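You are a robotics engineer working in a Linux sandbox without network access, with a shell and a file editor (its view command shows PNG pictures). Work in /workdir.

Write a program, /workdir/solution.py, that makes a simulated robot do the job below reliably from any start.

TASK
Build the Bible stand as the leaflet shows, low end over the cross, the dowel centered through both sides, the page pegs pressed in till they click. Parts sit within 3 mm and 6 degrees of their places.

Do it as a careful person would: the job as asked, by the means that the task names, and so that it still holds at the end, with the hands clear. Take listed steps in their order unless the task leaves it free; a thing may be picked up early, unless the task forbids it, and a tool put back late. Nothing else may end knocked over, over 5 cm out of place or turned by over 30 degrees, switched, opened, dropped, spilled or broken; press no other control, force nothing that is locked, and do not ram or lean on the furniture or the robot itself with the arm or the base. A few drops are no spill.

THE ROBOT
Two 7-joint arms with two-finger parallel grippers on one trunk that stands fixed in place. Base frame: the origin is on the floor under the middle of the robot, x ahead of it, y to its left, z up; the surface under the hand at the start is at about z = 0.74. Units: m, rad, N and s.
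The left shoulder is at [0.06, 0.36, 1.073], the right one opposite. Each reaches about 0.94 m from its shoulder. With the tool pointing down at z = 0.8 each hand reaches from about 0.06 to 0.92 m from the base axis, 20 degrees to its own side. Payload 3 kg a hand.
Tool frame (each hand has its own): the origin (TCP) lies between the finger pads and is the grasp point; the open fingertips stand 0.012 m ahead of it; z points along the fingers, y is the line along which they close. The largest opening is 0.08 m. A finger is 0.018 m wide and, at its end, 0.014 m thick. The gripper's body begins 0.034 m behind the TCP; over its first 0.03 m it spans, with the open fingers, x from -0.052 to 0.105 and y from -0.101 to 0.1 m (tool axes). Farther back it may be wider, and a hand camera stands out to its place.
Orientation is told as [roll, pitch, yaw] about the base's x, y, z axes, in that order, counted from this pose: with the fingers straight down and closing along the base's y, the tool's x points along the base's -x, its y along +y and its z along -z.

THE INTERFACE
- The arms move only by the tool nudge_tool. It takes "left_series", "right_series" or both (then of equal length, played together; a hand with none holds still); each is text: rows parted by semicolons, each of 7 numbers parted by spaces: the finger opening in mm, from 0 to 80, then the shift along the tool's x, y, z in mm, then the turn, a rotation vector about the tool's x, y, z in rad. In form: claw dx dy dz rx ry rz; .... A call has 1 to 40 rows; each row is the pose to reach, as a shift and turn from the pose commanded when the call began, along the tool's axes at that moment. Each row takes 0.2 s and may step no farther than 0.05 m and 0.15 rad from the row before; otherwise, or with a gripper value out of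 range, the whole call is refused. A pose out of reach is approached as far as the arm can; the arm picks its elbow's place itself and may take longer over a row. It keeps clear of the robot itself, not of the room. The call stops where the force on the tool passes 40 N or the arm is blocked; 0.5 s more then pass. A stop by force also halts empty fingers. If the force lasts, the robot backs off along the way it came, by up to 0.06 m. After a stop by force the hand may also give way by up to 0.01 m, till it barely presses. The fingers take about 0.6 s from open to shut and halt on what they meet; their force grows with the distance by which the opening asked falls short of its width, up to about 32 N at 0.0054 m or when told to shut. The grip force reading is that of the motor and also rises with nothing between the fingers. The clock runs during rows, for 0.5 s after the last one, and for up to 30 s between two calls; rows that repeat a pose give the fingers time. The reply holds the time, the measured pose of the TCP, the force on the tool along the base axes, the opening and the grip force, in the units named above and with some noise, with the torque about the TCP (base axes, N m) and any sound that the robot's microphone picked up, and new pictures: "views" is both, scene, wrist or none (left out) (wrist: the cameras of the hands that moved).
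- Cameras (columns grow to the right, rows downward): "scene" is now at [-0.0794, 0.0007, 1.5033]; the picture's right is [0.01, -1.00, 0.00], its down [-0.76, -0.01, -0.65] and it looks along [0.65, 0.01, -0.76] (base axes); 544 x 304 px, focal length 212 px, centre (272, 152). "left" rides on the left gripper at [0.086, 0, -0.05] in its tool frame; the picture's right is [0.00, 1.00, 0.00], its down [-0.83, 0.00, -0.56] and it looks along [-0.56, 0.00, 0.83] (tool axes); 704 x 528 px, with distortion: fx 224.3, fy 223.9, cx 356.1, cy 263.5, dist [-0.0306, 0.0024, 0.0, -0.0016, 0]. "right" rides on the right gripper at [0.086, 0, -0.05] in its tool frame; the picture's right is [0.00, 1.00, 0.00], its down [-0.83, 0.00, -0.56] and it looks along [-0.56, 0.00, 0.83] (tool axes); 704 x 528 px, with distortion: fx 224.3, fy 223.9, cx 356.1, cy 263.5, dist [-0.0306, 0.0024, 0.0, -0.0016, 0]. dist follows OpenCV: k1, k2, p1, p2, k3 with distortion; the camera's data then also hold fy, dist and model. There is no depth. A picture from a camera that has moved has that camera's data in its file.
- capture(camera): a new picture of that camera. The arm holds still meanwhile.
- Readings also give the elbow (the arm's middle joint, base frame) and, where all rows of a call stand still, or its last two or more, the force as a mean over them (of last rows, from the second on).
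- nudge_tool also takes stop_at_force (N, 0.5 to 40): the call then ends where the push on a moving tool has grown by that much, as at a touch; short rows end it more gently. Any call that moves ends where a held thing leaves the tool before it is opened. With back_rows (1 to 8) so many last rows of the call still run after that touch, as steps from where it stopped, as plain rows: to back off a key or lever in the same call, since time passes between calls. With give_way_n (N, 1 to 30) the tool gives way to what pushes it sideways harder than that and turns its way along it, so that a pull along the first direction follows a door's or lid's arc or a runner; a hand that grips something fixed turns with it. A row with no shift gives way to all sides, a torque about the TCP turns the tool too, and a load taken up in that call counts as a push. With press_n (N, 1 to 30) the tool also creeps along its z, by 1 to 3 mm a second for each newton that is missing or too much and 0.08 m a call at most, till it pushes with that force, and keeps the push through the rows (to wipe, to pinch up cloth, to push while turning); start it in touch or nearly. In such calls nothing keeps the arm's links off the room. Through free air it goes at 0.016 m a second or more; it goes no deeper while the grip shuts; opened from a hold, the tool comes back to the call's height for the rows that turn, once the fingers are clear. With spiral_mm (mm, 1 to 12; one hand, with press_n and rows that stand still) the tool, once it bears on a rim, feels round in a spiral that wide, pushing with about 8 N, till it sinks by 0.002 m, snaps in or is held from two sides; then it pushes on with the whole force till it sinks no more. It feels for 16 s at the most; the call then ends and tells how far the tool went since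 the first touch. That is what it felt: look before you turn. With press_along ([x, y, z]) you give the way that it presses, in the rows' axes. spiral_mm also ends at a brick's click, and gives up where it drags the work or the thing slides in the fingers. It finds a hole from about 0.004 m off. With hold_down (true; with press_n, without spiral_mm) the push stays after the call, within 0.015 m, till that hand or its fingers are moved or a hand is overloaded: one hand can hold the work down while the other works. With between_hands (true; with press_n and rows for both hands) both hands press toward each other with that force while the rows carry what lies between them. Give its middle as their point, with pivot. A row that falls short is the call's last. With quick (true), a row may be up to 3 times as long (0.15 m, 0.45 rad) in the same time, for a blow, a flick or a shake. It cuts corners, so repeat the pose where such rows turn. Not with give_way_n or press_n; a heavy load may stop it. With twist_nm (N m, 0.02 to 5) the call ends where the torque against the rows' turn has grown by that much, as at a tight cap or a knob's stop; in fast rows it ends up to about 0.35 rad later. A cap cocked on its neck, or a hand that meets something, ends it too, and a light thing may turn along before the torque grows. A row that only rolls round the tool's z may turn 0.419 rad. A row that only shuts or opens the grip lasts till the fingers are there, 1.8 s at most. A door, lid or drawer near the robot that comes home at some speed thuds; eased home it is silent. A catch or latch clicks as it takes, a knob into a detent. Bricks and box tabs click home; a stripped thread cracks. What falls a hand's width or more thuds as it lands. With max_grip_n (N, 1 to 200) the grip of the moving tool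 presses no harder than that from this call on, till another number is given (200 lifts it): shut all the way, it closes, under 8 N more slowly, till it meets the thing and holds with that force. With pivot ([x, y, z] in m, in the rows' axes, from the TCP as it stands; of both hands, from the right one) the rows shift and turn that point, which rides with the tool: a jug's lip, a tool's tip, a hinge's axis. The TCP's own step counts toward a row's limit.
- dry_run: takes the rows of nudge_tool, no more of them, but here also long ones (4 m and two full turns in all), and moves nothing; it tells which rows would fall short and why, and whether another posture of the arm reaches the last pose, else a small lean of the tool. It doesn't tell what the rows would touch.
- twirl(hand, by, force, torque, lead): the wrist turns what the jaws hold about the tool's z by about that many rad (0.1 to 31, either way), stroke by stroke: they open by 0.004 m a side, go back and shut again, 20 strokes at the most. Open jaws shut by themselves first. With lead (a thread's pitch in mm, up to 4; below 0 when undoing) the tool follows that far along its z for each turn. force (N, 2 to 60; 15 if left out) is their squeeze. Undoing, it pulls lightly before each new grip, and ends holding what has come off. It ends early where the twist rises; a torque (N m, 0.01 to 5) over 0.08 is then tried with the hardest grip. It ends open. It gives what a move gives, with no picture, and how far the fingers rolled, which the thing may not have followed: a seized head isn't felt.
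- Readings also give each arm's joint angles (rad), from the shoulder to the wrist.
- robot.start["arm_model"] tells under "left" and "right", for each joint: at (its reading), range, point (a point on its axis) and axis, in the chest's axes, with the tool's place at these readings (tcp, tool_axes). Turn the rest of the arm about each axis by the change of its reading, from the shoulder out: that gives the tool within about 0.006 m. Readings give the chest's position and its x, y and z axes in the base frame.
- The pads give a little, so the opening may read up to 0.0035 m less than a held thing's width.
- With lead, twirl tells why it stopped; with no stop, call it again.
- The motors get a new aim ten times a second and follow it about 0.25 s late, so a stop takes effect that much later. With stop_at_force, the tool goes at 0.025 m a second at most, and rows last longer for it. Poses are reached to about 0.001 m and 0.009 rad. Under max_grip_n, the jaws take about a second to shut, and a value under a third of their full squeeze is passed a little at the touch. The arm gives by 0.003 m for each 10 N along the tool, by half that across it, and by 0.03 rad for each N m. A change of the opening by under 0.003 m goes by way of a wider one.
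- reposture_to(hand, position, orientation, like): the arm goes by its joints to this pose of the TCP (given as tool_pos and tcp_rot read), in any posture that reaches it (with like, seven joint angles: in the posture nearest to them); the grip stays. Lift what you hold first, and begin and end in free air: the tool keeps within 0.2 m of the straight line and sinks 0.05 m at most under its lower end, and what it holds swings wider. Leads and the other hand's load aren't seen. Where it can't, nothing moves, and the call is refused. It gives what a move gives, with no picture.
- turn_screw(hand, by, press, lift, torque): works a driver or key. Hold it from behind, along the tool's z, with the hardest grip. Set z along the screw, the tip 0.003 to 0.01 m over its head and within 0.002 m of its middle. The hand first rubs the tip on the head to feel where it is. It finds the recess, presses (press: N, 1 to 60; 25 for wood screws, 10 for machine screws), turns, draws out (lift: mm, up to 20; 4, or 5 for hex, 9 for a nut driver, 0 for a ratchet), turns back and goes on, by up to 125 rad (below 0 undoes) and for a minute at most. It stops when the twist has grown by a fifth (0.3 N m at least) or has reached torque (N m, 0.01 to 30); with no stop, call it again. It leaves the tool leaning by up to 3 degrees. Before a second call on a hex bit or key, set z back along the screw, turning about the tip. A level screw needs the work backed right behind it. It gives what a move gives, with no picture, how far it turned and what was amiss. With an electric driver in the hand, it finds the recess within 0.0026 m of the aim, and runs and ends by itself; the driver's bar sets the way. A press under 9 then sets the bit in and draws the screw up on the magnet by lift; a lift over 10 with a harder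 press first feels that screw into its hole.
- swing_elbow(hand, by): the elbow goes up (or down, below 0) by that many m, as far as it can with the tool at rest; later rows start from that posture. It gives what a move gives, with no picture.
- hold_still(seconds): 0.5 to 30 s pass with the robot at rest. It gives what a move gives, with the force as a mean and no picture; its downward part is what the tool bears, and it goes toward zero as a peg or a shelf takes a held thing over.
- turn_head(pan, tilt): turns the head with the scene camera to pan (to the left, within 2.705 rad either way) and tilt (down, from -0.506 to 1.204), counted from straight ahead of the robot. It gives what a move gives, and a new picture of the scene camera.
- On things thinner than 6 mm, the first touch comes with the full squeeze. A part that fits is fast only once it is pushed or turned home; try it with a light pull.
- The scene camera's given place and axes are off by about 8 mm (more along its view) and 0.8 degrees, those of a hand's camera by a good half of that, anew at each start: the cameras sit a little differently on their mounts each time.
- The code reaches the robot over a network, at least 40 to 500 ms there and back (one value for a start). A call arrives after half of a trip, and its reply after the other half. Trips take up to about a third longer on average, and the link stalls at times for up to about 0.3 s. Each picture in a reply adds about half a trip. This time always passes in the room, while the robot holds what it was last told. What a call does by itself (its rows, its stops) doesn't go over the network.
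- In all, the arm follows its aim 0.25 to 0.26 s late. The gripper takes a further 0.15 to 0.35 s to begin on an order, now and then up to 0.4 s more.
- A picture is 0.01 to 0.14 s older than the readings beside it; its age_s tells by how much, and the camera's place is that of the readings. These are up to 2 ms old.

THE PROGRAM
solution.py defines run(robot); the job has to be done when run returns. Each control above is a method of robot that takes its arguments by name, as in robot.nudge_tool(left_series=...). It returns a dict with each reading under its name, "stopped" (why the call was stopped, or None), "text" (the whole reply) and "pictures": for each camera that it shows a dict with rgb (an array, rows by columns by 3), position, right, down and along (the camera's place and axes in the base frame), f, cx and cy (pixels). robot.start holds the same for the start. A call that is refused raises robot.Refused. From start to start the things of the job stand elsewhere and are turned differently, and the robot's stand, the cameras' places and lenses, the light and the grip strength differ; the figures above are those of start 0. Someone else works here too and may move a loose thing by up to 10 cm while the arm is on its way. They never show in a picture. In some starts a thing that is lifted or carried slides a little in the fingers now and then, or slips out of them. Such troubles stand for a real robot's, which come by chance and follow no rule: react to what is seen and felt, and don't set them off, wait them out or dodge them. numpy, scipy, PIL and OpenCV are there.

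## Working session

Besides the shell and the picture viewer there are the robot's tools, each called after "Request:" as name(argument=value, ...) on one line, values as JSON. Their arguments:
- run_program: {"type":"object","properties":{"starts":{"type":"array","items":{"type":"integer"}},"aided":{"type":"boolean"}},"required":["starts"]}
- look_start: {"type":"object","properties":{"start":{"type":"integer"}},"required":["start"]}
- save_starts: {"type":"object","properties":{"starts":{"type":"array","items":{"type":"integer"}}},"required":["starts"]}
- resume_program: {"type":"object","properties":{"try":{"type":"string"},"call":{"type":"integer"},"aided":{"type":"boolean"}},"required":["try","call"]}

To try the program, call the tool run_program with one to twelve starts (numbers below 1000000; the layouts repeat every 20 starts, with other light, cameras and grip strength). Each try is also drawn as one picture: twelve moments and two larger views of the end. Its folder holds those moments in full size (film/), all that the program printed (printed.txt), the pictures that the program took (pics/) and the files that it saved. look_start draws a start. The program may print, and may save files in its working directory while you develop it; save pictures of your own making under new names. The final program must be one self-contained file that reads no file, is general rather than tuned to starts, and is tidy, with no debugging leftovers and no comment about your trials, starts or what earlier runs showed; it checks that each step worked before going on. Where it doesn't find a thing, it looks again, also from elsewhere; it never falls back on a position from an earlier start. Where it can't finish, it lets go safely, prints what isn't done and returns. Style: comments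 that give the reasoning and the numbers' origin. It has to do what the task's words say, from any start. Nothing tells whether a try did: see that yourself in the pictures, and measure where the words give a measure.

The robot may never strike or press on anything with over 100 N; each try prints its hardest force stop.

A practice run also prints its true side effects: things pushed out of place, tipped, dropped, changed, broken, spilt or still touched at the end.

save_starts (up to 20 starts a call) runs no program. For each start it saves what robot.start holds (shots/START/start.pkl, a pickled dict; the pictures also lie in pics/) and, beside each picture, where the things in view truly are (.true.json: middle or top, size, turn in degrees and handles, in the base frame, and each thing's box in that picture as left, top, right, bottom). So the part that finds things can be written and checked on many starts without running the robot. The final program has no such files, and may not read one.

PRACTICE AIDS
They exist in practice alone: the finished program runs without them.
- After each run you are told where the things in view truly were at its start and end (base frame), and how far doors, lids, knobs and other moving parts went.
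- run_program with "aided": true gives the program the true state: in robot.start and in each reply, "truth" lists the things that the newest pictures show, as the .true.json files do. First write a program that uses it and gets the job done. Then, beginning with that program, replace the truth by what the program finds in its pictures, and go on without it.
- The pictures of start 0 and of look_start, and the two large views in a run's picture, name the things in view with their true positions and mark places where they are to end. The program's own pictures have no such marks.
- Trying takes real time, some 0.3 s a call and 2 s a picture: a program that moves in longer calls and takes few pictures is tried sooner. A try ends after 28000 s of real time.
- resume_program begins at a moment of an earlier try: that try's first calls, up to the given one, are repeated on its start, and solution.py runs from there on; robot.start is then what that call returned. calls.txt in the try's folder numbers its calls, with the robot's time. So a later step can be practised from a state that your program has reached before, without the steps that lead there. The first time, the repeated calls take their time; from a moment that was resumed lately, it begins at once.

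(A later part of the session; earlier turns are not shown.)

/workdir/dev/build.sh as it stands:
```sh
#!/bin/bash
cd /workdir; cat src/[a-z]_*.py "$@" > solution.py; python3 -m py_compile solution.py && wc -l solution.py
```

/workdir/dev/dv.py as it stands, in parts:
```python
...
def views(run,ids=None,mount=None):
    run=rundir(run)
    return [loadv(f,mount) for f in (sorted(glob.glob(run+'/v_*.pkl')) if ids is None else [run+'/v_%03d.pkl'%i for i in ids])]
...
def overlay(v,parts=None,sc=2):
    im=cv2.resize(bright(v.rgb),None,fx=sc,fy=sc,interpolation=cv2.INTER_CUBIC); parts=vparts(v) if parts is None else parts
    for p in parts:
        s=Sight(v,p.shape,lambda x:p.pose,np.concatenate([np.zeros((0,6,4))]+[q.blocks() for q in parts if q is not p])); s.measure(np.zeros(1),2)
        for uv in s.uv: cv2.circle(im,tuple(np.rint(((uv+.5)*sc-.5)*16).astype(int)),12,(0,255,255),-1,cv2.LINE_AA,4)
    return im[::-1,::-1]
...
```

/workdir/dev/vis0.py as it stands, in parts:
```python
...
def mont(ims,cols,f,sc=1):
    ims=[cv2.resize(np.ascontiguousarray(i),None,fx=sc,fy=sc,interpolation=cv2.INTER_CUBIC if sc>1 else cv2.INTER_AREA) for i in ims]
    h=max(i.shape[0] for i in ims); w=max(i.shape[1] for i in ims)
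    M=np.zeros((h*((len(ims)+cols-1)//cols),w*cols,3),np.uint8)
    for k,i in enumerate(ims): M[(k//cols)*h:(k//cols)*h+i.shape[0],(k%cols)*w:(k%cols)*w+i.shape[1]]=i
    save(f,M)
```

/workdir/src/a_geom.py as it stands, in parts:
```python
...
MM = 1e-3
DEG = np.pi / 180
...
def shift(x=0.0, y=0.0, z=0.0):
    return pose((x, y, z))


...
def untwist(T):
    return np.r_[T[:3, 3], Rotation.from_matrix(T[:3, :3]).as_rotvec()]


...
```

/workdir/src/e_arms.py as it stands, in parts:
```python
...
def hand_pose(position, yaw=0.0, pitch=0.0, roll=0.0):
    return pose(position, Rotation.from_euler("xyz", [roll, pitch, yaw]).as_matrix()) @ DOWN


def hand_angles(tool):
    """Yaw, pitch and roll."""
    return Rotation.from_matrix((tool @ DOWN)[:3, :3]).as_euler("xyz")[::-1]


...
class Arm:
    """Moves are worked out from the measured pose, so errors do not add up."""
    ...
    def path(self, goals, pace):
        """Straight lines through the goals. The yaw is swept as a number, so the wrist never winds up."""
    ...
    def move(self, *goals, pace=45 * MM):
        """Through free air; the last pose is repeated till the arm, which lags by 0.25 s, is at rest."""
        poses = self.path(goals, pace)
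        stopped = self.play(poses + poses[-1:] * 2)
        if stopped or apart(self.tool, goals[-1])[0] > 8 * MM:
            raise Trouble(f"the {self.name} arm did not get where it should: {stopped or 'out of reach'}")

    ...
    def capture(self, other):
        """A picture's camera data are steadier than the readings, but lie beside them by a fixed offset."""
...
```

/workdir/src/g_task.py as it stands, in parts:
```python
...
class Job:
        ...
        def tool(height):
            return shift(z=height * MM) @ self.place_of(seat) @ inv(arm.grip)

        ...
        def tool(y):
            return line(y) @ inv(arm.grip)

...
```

View /workdir/dev/a.png

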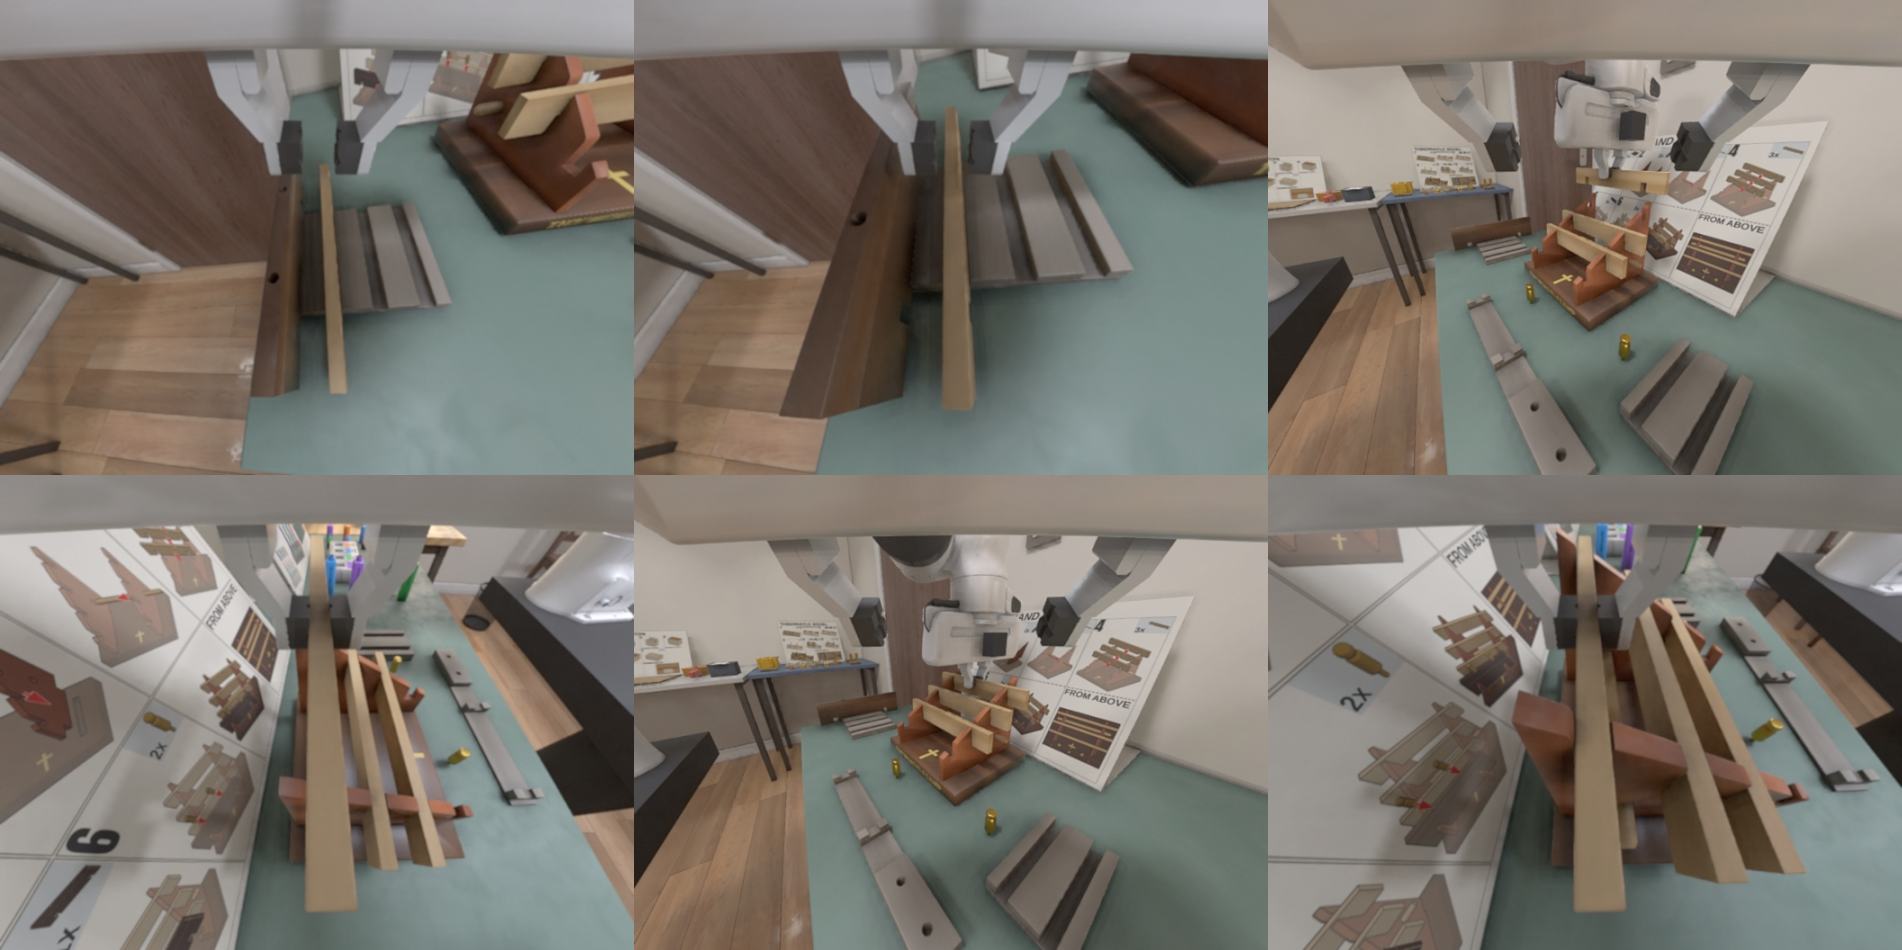

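```bash
cd /workdir/dev && cat > t22.py <<'E'
from dv import *
V=views('/workdir/runs/012_start5',[24,26,27])+views('/workdir/runs/011_start0',[17,18])
for v in V:
    print(v.n,[(t['centre'],t['yaw'],t['tilt'],t['foot_top_z']) for t in v.d['truth'] if t['name']=='sloped stand side'])
mont([overlay(v,sc=1.2) for v in V],3,'/workdir/dev/a.png')
E
python3 t22.py; sed -n '/== right side/,$p' ../runs/011_start0/printed.txt | cut -c1-200 | head -24; sed -n '/== ledge/,/== right peg/p' ../runs/012_start8/printed.txt | cut -c1-200 | head -14; awk 'NR>=40&&NR<=52' ../runs/011_start0/calls.txt
```

```text
24 [([0.459, -0.125, 0.818], -100.0, 0, [0.749, 0.888]), ([0.484, 0.005, 0.858], -100.0, 0, [0.788, 0.927])]
26 [([0.459, -0.125, 0.818], -100.0, 0, [0.749, 0.888]), ([0.483, 0.003, 0.818], -100.0, 0, [0.748, 0.888])]
27 [([0.459, -0.125, 0.818], -100.0, 0, [0.749, 0.888]), ([0.483, 0.003, 0.818], -100.0, 0, [0.748, 0.888])]
17 [([0.612, 0.006, 0.766], 112.0, 90, [0.762, 0.771]), ([0.562, -0.195, 0.815], -76.0, 0, [0.745, 0.884])]
18 [([0.612, 0.006, 0.766], 112.0, 90, [0.762, 0.771]), ([0.562, -0.195, 0.815], -76.0, 0, [0.745, 0.884])]
== right side  (call 32, t=56) wall 123 cpu 15 {'nudge_tool': '18 66s real 56s robot', 'capture': '14 41s real 0s robot'}
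  choose 0.0s right [ 560.7  -156.23  824.1 ] ypr [ 13.53 -31.     0.  ] open 15 room 2.0
  locate #34 side+0 v[15] sup 0.76/0.76 n 236 x [ 0.32 -0.1   0.02] [ 0.01 -0.02  0.06] at [ 553.24 -158.2   758.12] [ 0.   -0.02 13.59]
  locate #36 side+0 v[15, 16] sup 0.71/0.71 n 452 x [ 0.02  0.08 -0.02] [ 0.01 -0.07  0.03] at [ 553.26 -158.12  758.1 ] [-0.   -0.08 13.62]
    settle #41 calls=5 miss [ 0.33  0.71 -0.76] [-0.08  1.5   4.93]
    slide #42 asked [ 19.74   4.15 -33.49] went [ 20.1   3.4 -33.1] stop False F [-0.1  -0.12 -0.08] w 15.3
    settle #46 calls=4 miss [ 0.06  0.55 -0.51] [-0.07 -0.5   4.93]
    fingers #47 0 w 9.1 F [0.18 0.   0.02]
      #50 t=99.0 heard: thud | stopped in row 9 (right hand): the held thing left the tool; the commanded pose is now the measured one
TROUBLE the side slipped out of the fingers
[{'name': 'sloped stand side', 'centre': [0.612, 0.006, 0.766], 'size': [0.009, 0.15, 0.14], 'yaw': 112.0, 'tilt': 90, 'foot_top_z': [0.762, 0.771]}, {'name': 'sloped stand side', 'centre': [0.562, -0
== right side  (call 52, t=101) wall 199 cpu 16 {'nudge_tool': '35 135s real 101s robot', 'capture': '17 48s real 0s robot'}
  choose 0.0s right [619.42   9.   824.1 ] ypr [ 22. -31.  -0.] open 18 room 36.4
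  locate #54 side+0 v[18] FAILED ['0.18', '0.22']
TROUBLE the side is not where it was
Traceback (most recent call last):
  File "solution.py", line 1166, in run
    try: job.mount(seat); break
         ~~~~~~~~~^^^^^^
  File "solution.py", line 1070, in mount
    {SIDE: self.mount_side, DOWEL: self.mount_dowel, RAIL: self.mount_bar, LEDGE: self.mount_bar, PEG: self.mount_peg}[seat.shape](seat)
    ~~~~~~~~~~~~~~~~~~~~~~~~~~~~~~~~~~~~~~~~~~~~~~~~~~~~~~~~~~~~~~~~~~~~~~~~~~~~~~~~~~~~~~~~~~~~~~~~~~~~~~~~~~~~~~~~~~~~~~~~~~~~~~^^^^^^
  File "solution.py", line 935, in mount_side
    arm = self.take(side, [(0, self.right, grasp, 18), (1, self.right, grasp, 15)], 0.04)
== ledge  (call 233, t=454) wall 610 cpu 27 {'nudge_tool': '158 417s real 454s robot', 'capture': '75 137s real 0s robot'}
  choose 0.0s left [534.  188.  794.8] ypr [0. 0. 0.] open 22 room 8.5
  locate #235 ledge+0 v[76] sup 0.79/0.79 n 156 x [-0.2   0.71 -0.12] [ 0.    0.02 -0.06] at [541.8  188.71 798.68] [ 0.    0.02 -0.06]
  locate #237 ledge+0 v[76, 77] sup 0.72/0.72 n 312 x [ 0.24  0.03 -0.29] [ 0.   -0.04 -0.02] at [542.03 188.74 798.39] [ 0.   -0.01 -0.08]
    settle #239 calls=2 miss [ 0.07 -0.15  0.51] [ 0.01 -1.77  1.67]
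    slide #240 asked [ -0.06   0.15 -30.51] went [  0.7   1.1 -28. ] stop False F [ 0.2  -0.13 -0.41] w 22.1
    settle #241 calls=1 miss [-0.44  0.15 -0.39] [ 0.01 -1.77  1.67]
    fingers #242 0 w 11.8 F [ 0.05  0.03 -0.03]
TROUBLE the ledge slipped out of the fingers
CHANGED {'name': 'book ledge', 'centre': [0.541, 0.204, 0.767], 'size': [0.2, 0.012, 0.054], 'yaw': -1.0, 'tilt': 60, 'foot_top_z': [0.746, 0.787]}
== ledge  (call 260, t=506) wall 667 cpu 28 {'nudge_tool': '177 462s real 506s robot', 'capture': '83 149s real 0s robot'}
== right peg  (call 260, t=506) wall 667 cpu 28 {'nudge_tool': '177 462s real 506s robot', 'capture': '83 149s real 0s robot'}
40 81.2 s nudge_tool
41 82.4 s nudge_tool
42 85.5 s nudge_tool
43 86.6 s nudge_tool
44 87.7 s nudge_tool
45 88.8 s nudge_tool
46 90.0 s nudge_tool
47 91.9 s nudge_tool
48 94.2 s nudge_tool
49 96.1 s nudge_tool
50 99.0 s nudge_tool
51 100.8 s nudge_tool
52 101.0 s capture
```

View /workdir/dev/a.png

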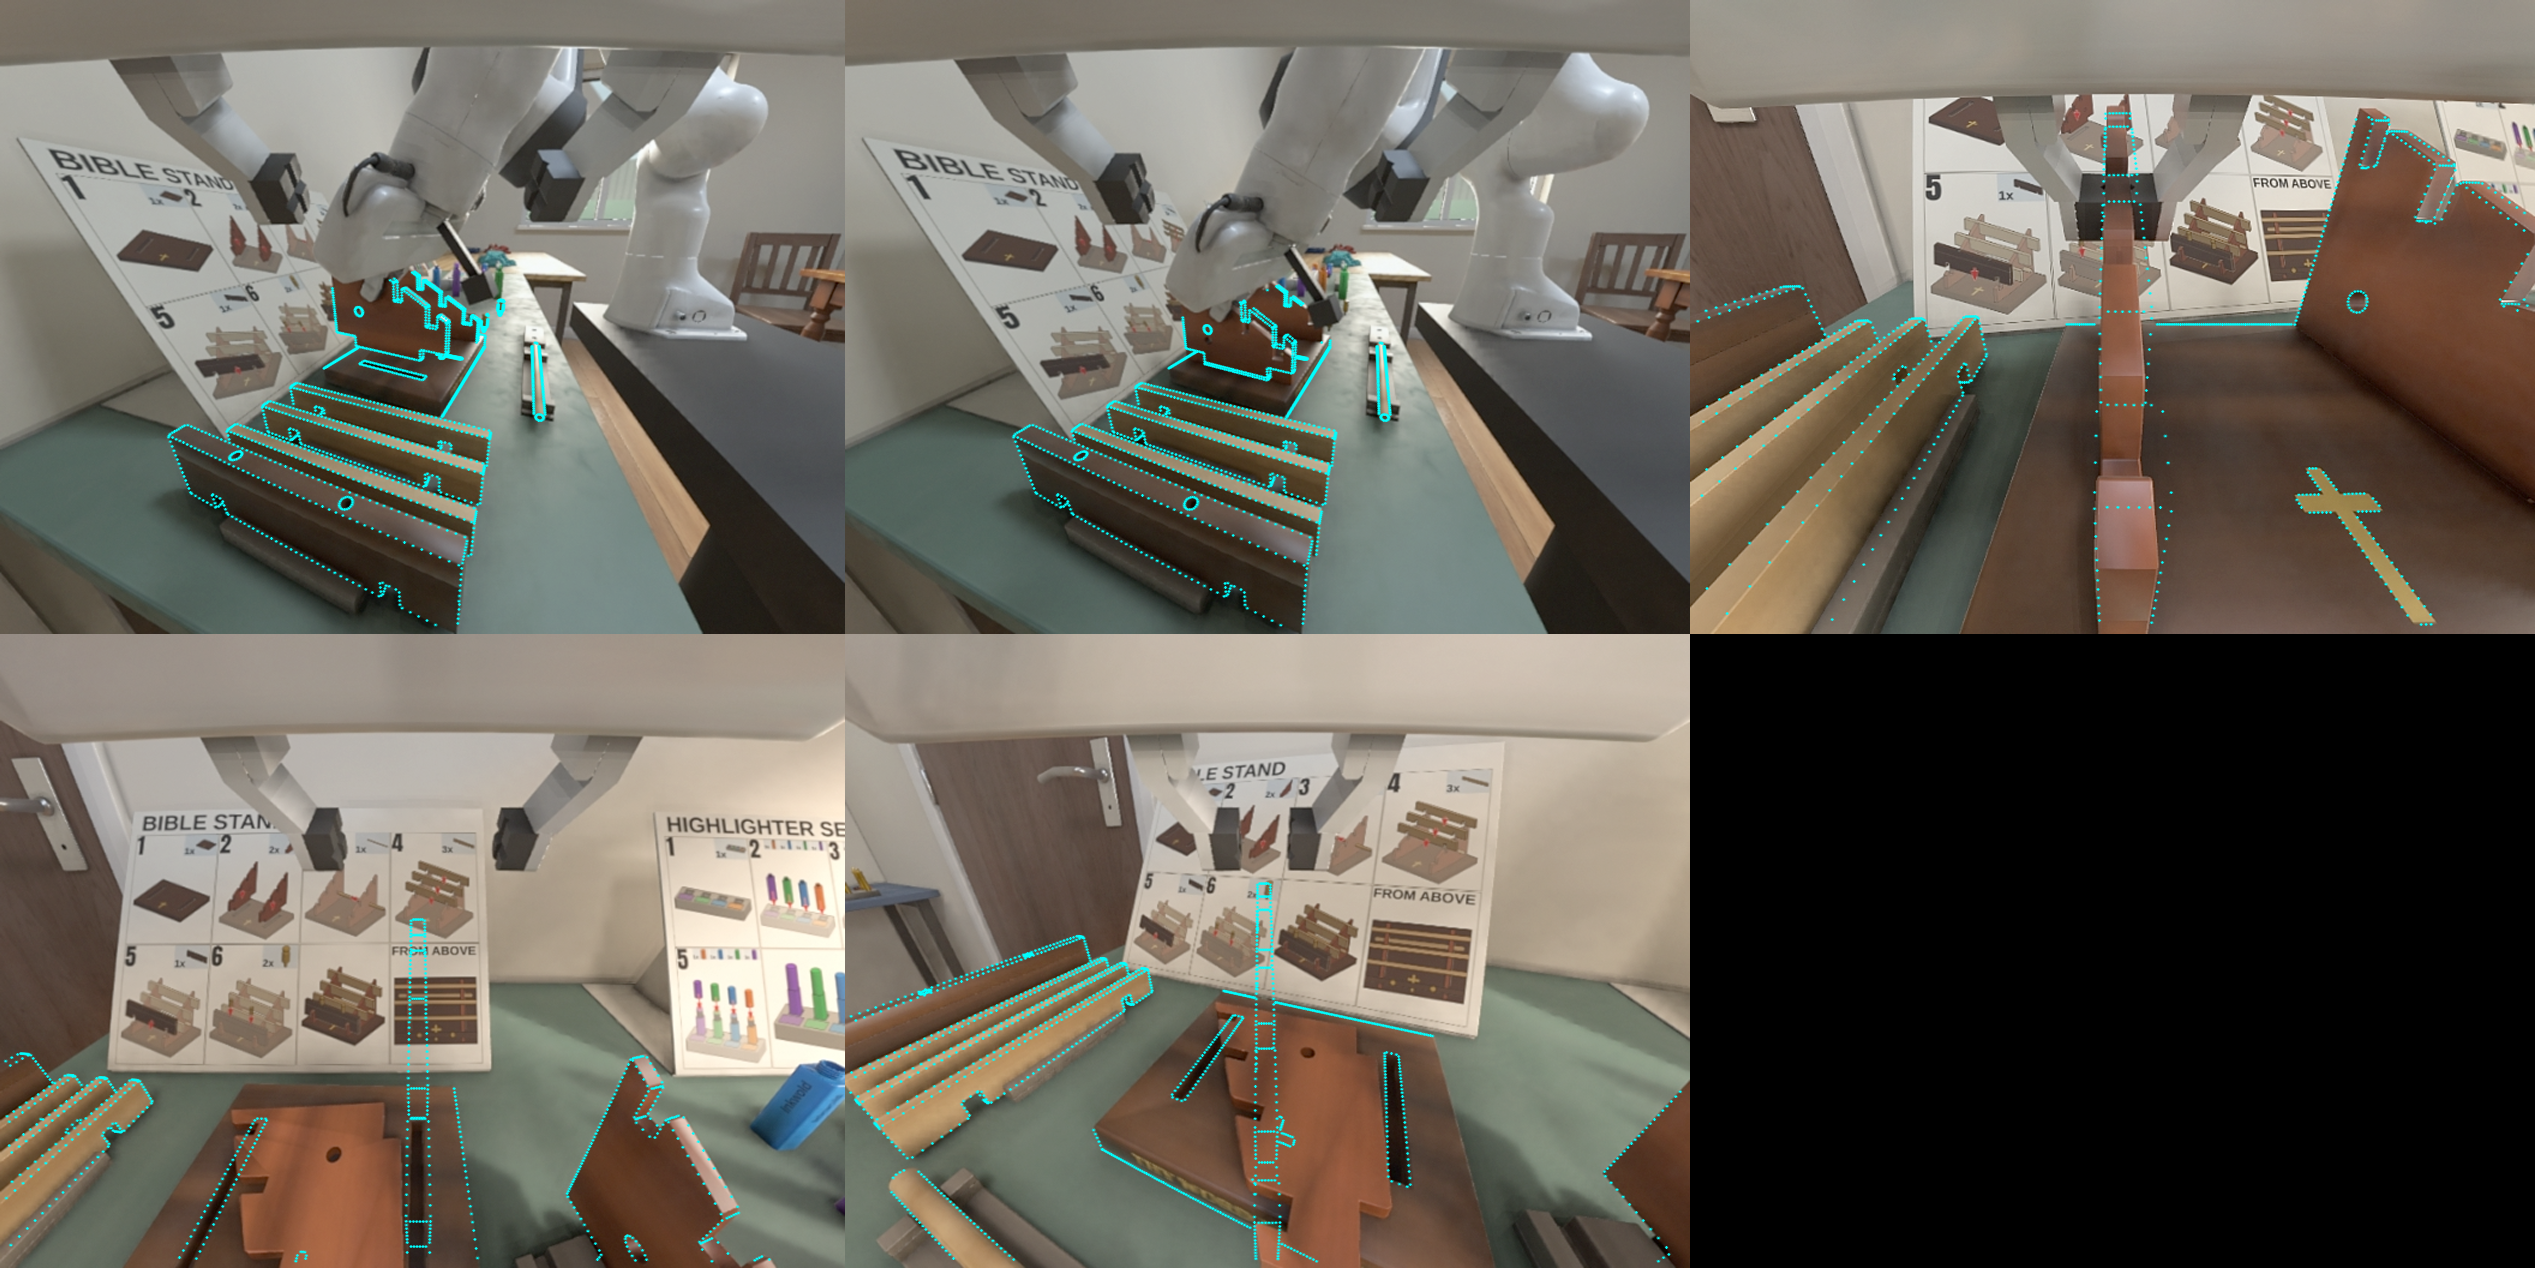

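```bash
cd /workdir && cat > dev/x3.py <<'E'
np.set_printoptions(suppress=True,linewidth=220,precision=3)
def rows(arm,poses): return "; ".join(f"{arm.opening:.1f} "+" ".join(f"{v:.4f}" for v in untwist(inv(arm.tool)@T)/[MM,MM,MM,1,1,1]) for T in poses)
def run(robot):
    L,R=Arm(robot,'left'),Arm(robot,'right')
    def dry(tag,arm,*goals):
        P=arm.path(goals,.045); P=P[::-1][::1+len(P)//38][::-1]
        try: r=robot.dry_run(**{arm.name+'_series':rows(arm,P)})
        except Exception as e: print(tag,'EXC',e); return
        print(tag,len(P),{k:v for k,v in r.items() if k in('stopped',) or not k.startswith(('left_','right_','text','chest','head','pictures'))},'|',r['text'][:600].replace('\n',' / '))
    L.move(hand_pose((.40,.42,1.1))); R.move(hand_pose((.40,-.42,1.1)))
    dry('easy',L,hand_pose((.45,.2,1.0)))
    dry('far',L,hand_pose((1.1,.2,1.0)))
    dry('yaw',L,hand_pose((.45,.2,1.0),150*DEG))
    dry('into other',L,hand_pose((.40,-.40,1.1)))
    # two hands across a rail
    L.opening=R.opening=30
    L.move(hand_pose((.45,0,1.0),0,0,-45*DEG))
    print('left',L.tool[:3,3],np.degrees(hand_angles(L.tool)),L.tool[:3,2])
    for dx in (.12,.09,.075,.06,.05,-.05,-.06,-.075,-.09,-.12):
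        g=hand_pose((.45+dx,0,1.0),0,0,45*DEG); dry('dx %.3f'%dx,R,g@shift(z=-.1),g)
    g=hand_pose((.45-.075,0,1.0),0,0,45*DEG)
    try: R.move(g@shift(z=-.1),g)
    except Trouble as e: print(e)
    print('right',R.tool[:3,3],R.text)
    robot.capture(camera='scene'); robot.capture(camera='right'); robot.capture(camera='left')
    R.move(R.tool@shift(z=-.1),hand_pose((.40,-.42,1.1)))
    # two hands along a dowel
    L.move(hand_pose((.55,0.01,1.05),-90*DEG,0,-12*DEG))
    for dy in (.18,.15,.134,.12,.11):
        g=hand_pose((.55,.01-dy,1.05),90*DEG,0,12*DEG); dry('dy %.3f'%dy,R,shift(y=-.1)@g,g)
    g=hand_pose((.55,.01-.134,1.05),90*DEG,0,12*DEG)
    try: R.move(shift(y=-.1)@g,g)
    except Trouble as e: print(e)
    print('right',R.tool[:3,3],R.tool[:3,2],L.tool[:3,2],R.text)
    robot.capture(camera='scene')
E
dev/build.sh dev/x3.py
```

```text
1345 solution.py
```

Request:
run_program(starts=[0], aided=true)

```text
start 0: the program ran to its end; ended at 30 s after 30 calls; force stops 0; side effects: none; picture: runs/013_start0/film.png
truly, at the start (base frame, m): stand plinth middle [0.636, -0.007, 0.751], turned -89.0 degrees; sloped stand side middle [0.553, -0.158, 0.815], turned -76.0 degrees; sloped stand side middle [0.562, -0.195, 0.815], turned -76.0 degrees; notched rail middle [0.602, 0.19, 0.76], turned -1.0 degrees; notched rail middle [0.603, 0.224, 0.76], turned -1.0 degrees; notched rail middle [0.603, 0.258, 0.76], turned -1.0 degrees; book ledge middle [0.604, 0.292, 0.772], turned -1.0 degrees; long dowel middle [0.497, 0.074, 0.757], turned -89.0 degrees; page peg middle [0.437, 0.0, 0.757], turned -53.0 degrees; page peg middle [0.442, 0.129, 0.757], turned 55.0 degrees; side holder middle [0.558, -0.177, 0.748], turned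 14.0 degrees; orange highlighter barrel middle [0.565, -0.383, 0.783], turned -78.0 degrees; green highlighter barrel middle [0.507, -0.383, 0.783], turned -99.0 degrees; rail holder middle [0.603, 0.241, 0.746], turned -1.0 degrees; purple highlighter barrel middle [0.623, -0.383, 0.783], turned -84.0 degrees; blue highlighter barrel middle [0.681, -0.383, 0.783], turned -87.0 degrees
truly, at the end (base frame, m): stand plinth middle [0.636, -0.007, 0.751], turned -89.0 degrees; sloped stand side middle [0.553, -0.158, 0.815], turned -76.0 degrees; sloped stand side middle [0.562, -0.195, 0.815], turned -76.0 degrees; notched rail middle [0.602, 0.19, 0.76], turned -1.0 degrees; notched rail middle [0.603, 0.224, 0.76], turned -1.0 degrees; notched rail middle [0.603, 0.258, 0.76], turned -1.0 degrees; book ledge middle [0.604, 0.292, 0.772], turned -1.0 degrees; long dowel middle [0.497, 0.074, 0.757], turned -89.0 degrees; page peg middle [0.437, 0.0, 0.757], turned -53.0 degrees; page peg middle [0.442, 0.129, 0.757], turned 55.0 degrees; side holder middle [0.558, -0.177, 0.748], turned 14.0 degrees; dowel rest middle [0.498, 0.017, 0.748], turned -89.0 degrees; bible stand leaflet middle [0.84, 0.063, 0.873], turned -88.0 degrees; orange highlighter barrel middle [0.565, -0.383, 0.783], turned -78.0 degrees; green highlighter barrel middle [0.507, -0.383, 0.783], turned -99.0 degrees; purple highlighter barrel middle [0.623, -0.383, 0.783], turned -84.0 degrees
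': -1.0, 'tilt': 0, 'foot_top_z': [0.745, 0.775]}, {'name': 'book ledge', 'centre': [0.604, 0.292, 0.772], 'size': [0.2, 0.012, 0.054], 'yaw': -1.0, 'tilt': 0, 'foot_top_z': [0.745, 0.799]}, {'name': 'long dowel', 'centre': [0.497, 0.074, 0.757], 'size': [0.18, 0.01, 0.01], 'yaw': -89.0, 'tilt': 0, 'foot_top_z': [0.752, 0.762]}, {'name': 'page peg', 'centre': [0.437, 0.0, 0.757], 'size': [0.012, 0.012, 0.035], 'yaw': -53.0, 'tilt': 0, 'foot_top_z': [0.74, 0.775]}, {'name': 'page peg', 'centre': [0.442, 0.129, 0.757], 'size': [0.012, 0.012, 0.035], 'yaw': 55.0, 'tilt': 0, 'foot_top_z': [0.74, 0.775]}, {'name': 'dowel rest', 'centre': [0.498, 0.017, 0.748], 'size': [0.255, 0.032, 0.017], 'yaw': -89.0, 'tilt': 0, 'foot_top_z': [0.74, 0.757]}, {'name': 'green highlighter barrel', 'centre': [0.507, -0.383, 0.783], 'size': [0.022, 0.022, 0.086], 'yaw': -99.0, 'tilt': 0, 'foot_top_z': [0.74, 0.826]}, {'name': 'side holder', 'centre': [0.558, -0.177, 0.748], 'size': [0.11, 0.07, 0.017], 'yaw': 14.0, 'tilt': 0, 'foot_top_z': [0.74, 0.757]}, {'name': 'orange highlighter barrel', 'centre': [0.565, -0.383, 0.783], 'size': [0.022, 0.022, 0.086], 'yaw': -78.0, 'tilt': 0, 'foot_top_z': [0.74, 0.826]}, {'name': 'bible stand leaflet', 'centre': [0.84, 0.063, 0.873], 'size': [0.42, 0.193, 0.265], 'yaw': -88.0, 'tilt': 0, 'foot_top_z': [0.74, 1.005]}, {'name': 'rail holder', 'centre': [0.603, 0.241, 0.746], 'size': [0.1, 0.134, 0.013], 'yaw': -1.0, 'tilt': 0, 'foot_top_z': [0.74, 0.753]}]} | every row is in reach
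right [ 0.552 -0.123  1.049] [-0.212 -0.005 -0.977] [-0.207 -0.002 -0.978] t: 29.5
left_tool_pos: [0.55, 0.0092, 1.0497]
left_tcp_rot: [-0.208, -0.004, -1.571]
left_wrist_force: [0.8, 0.2, 0.0]
left_mean force: [-0.35, -0.19, -0.06]
left_ft_torque: [0.01, 0.0, 0.02]
left_gripper_width: 0.0302
left_gripper_force: 0.1
left_joint angles: [0.602, 0.284, -0.017, 1.719, 0.126, 1.314, -1.03]
left_elbow: [0.1988, 0.2657, 1.3512]
right_tool_pos: [0.552, -0.123, 1.0494]
right_tcp_rot: [0.214, 0.005, 1.569]
right_wrist_force: [0.0, -0.3, 0.2]
right_mean force: [0.16, 0.67, 0.26]
right_ft_torque: [0.01, 0.0, -0.01]
right_gripper_width: 0.03
right_gripper_force: 0.1
right_joint angles: [2.302, -0.698, -1.625, 1.897, -0.564, 1.428, -0.7]
right_elbow: [0.2578, -0.46, 1.3104]
right joints allow a turn about the tool's z of: [0.873, -3.316]
chest position: [0.0001, -0.0001, 1.0728]
chest axes: [[1.0, 0.0001, 0.0], [-0.0001, 1.0, 0.0], [0.0, 0.0, 1.0]]
head pan, tilt: [0.009, 0.857]
```

```bash
cd /workdir && sed -E "s/'truth': \[.*\]\}/TRUTH}/" runs/013_start0/printed.txt | cut -c1-520 | grep -v '^left_\|^chest\|^head'; ls runs/013_start0/pics; cd dev; python3 - <<'E'
from dv import *
import glob
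ims=[cv2.imread(f)[...,::-1] for f in sorted(glob.glob('/workdir/runs/013_start0/pics/*.png'))]
ims=[cv2.resize(i,None,fx=1.6,fy=1.6) if i.shape[0]<400 else i[::-1,::-1] for i in ims[-4:]]
mont(ims,2,'/workdir/dev/a.png')
E
```

```text
easy 6 {'stopped': None, 'every row is in reach': '', TRUTH} | every row is in reach
far 17 {'stopped': None, 'left hand would fall short': 'row 11, 12, 13, 14, 15, 16, 17 (row 11: the arm is stretched; short by 0.011 m and 0.0 rad; no clear posture reaches the last pose from here)', TRUTH} | left hand would fall short: row 11, 12, 13, 14, 15, 16, 17 (row 11: the arm is stretched; short by 0.011 m and 0.0 rad; no clear posture reaches the last pose from here)
yaw 21 {'stopped': None, 'every row is in reach': '', TRUTH} | every row is in reach
into other 19 {'stopped': None, 'left hand would fall short': 'row 17, 18, 19 (row 17: the arm would meet the other arm; short by 0.037 m and 0.0 rad; no clear posture reaches the last pose from here)', TRUTH} | left hand would fall short: row 17, 18, 19 (row 17: the arm would meet the other arm; short by 0.037 m and 0.0 rad; no clear posture reaches the last pose from here)
left [0.45  0.002 0.999] [ -0.115   0.115 -44.805] [-0.003 -0.705 -0.71 ]
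dx 0.120 12 {'stopped': None, 'every row is in reach': '', TRUTH} | every row is in reach
dx 0.090 12 {'stopped': None, 'every row is in reach': '', TRUTH} | every row is in reach
dx 0.075 12 {'stopped': None, 'every row is in reach': '', TRUTH} | every row is in reach
dx 0.060 12 {'stopped': None, 'every row is in reach': '', TRUTH} | every row is in reach
dx 0.050 12 {'stopped': None, 'every row is in reach': '', TRUTH} | every row is in reach
dx -0.050 11 {'stopped': None, 'every row is in reach': '', TRUTH} | every row is in reach
dx -0.060 11 {'stopped': None, 'every row is in reach': '', TRUTH} | every row is in reach
dx -0.075 11 {'stopped': None, 'every row is in reach': '', TRUTH} | every row is in reach
dx -0.090 11 {'stopped': None, 'every row is in reach': '', TRUTH} | every row is in reach
dx -0.120 11 {'stopped': None, 'every row is in reach': '', TRUTH} | every row is in reach
right [ 0.376 -0.001  1.   ] t: 14.0
right_tool_pos: [0.3759, -0.0008, 1.0004]
right_tcp_rot: [0.784, 0.0, -0.003]
right_wrist_force: [-1.1, 0.2, 0.6]
right_mean force: [0.42, 0.61, -0.22]
right_ft_torque: [-0.02, 0.0, 0.02]
right_gripper_width: 0.03
right_gripper_force: 0.0
right_joint angles: [0.794, -0.215, -0.003, 2.621, 1.367, 0.531, -0.375]
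right_elbow: [0.0713, -0.3494, 1.401]
right joints allow a turn about the tool's z of: [2.443, -3.142]
dy 0.180 17 {'stopped': None, 'every row is in reach': '', TRUTH} | every row is in reach
dy 0.150 17 {'stopped': None, 'every row is in reach': '', TRUTH} | every row is in reach
dy 0.134 17 {'stopped': None, 'every row is in reach': '', TRUTH} | every row is in reach
dy 0.120 17 {'stopped': None, 'every row is in reach': '', TRUTH} | every row is in reach
dy 0.110 17 {'stopped': None, 'every row is in reach': '', TRUTH} | every row is in reach
right [ 0.552 -0.123  1.049] [-0.212 -0.005 -0.977] [-0.207 -0.002 -0.978] t: 29.5
right_tool_pos: [0.552, -0.123, 1.0494]
right_tcp_rot: [0.214, 0.005, 1.569]
right_wrist_force: [0.0, -0.3, 0.2]
right_mean force: [0.16, 0.67, 0.26]
right_ft_torque: [0.01, 0.0, -0.01]
right_gripper_width: 0.03
right_gripper_force: 0.1
right_joint angles: [2.302, -0.698, -1.625, 1.897, -0.564, 1.428, -0.7]
right_elbow: [0.2578, -0.46, 1.3104]
right joints allow a turn about the tool's z of: [0.873, -3.316]
000_left.json
000_left.png
000_right.json
000_right.png
000_scene.json
000_scene.png
021_scene.json
021_scene.png
022_right.json
022_right.png
023_left.json
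023_left.png
034_scene.json
034_scene.png
```

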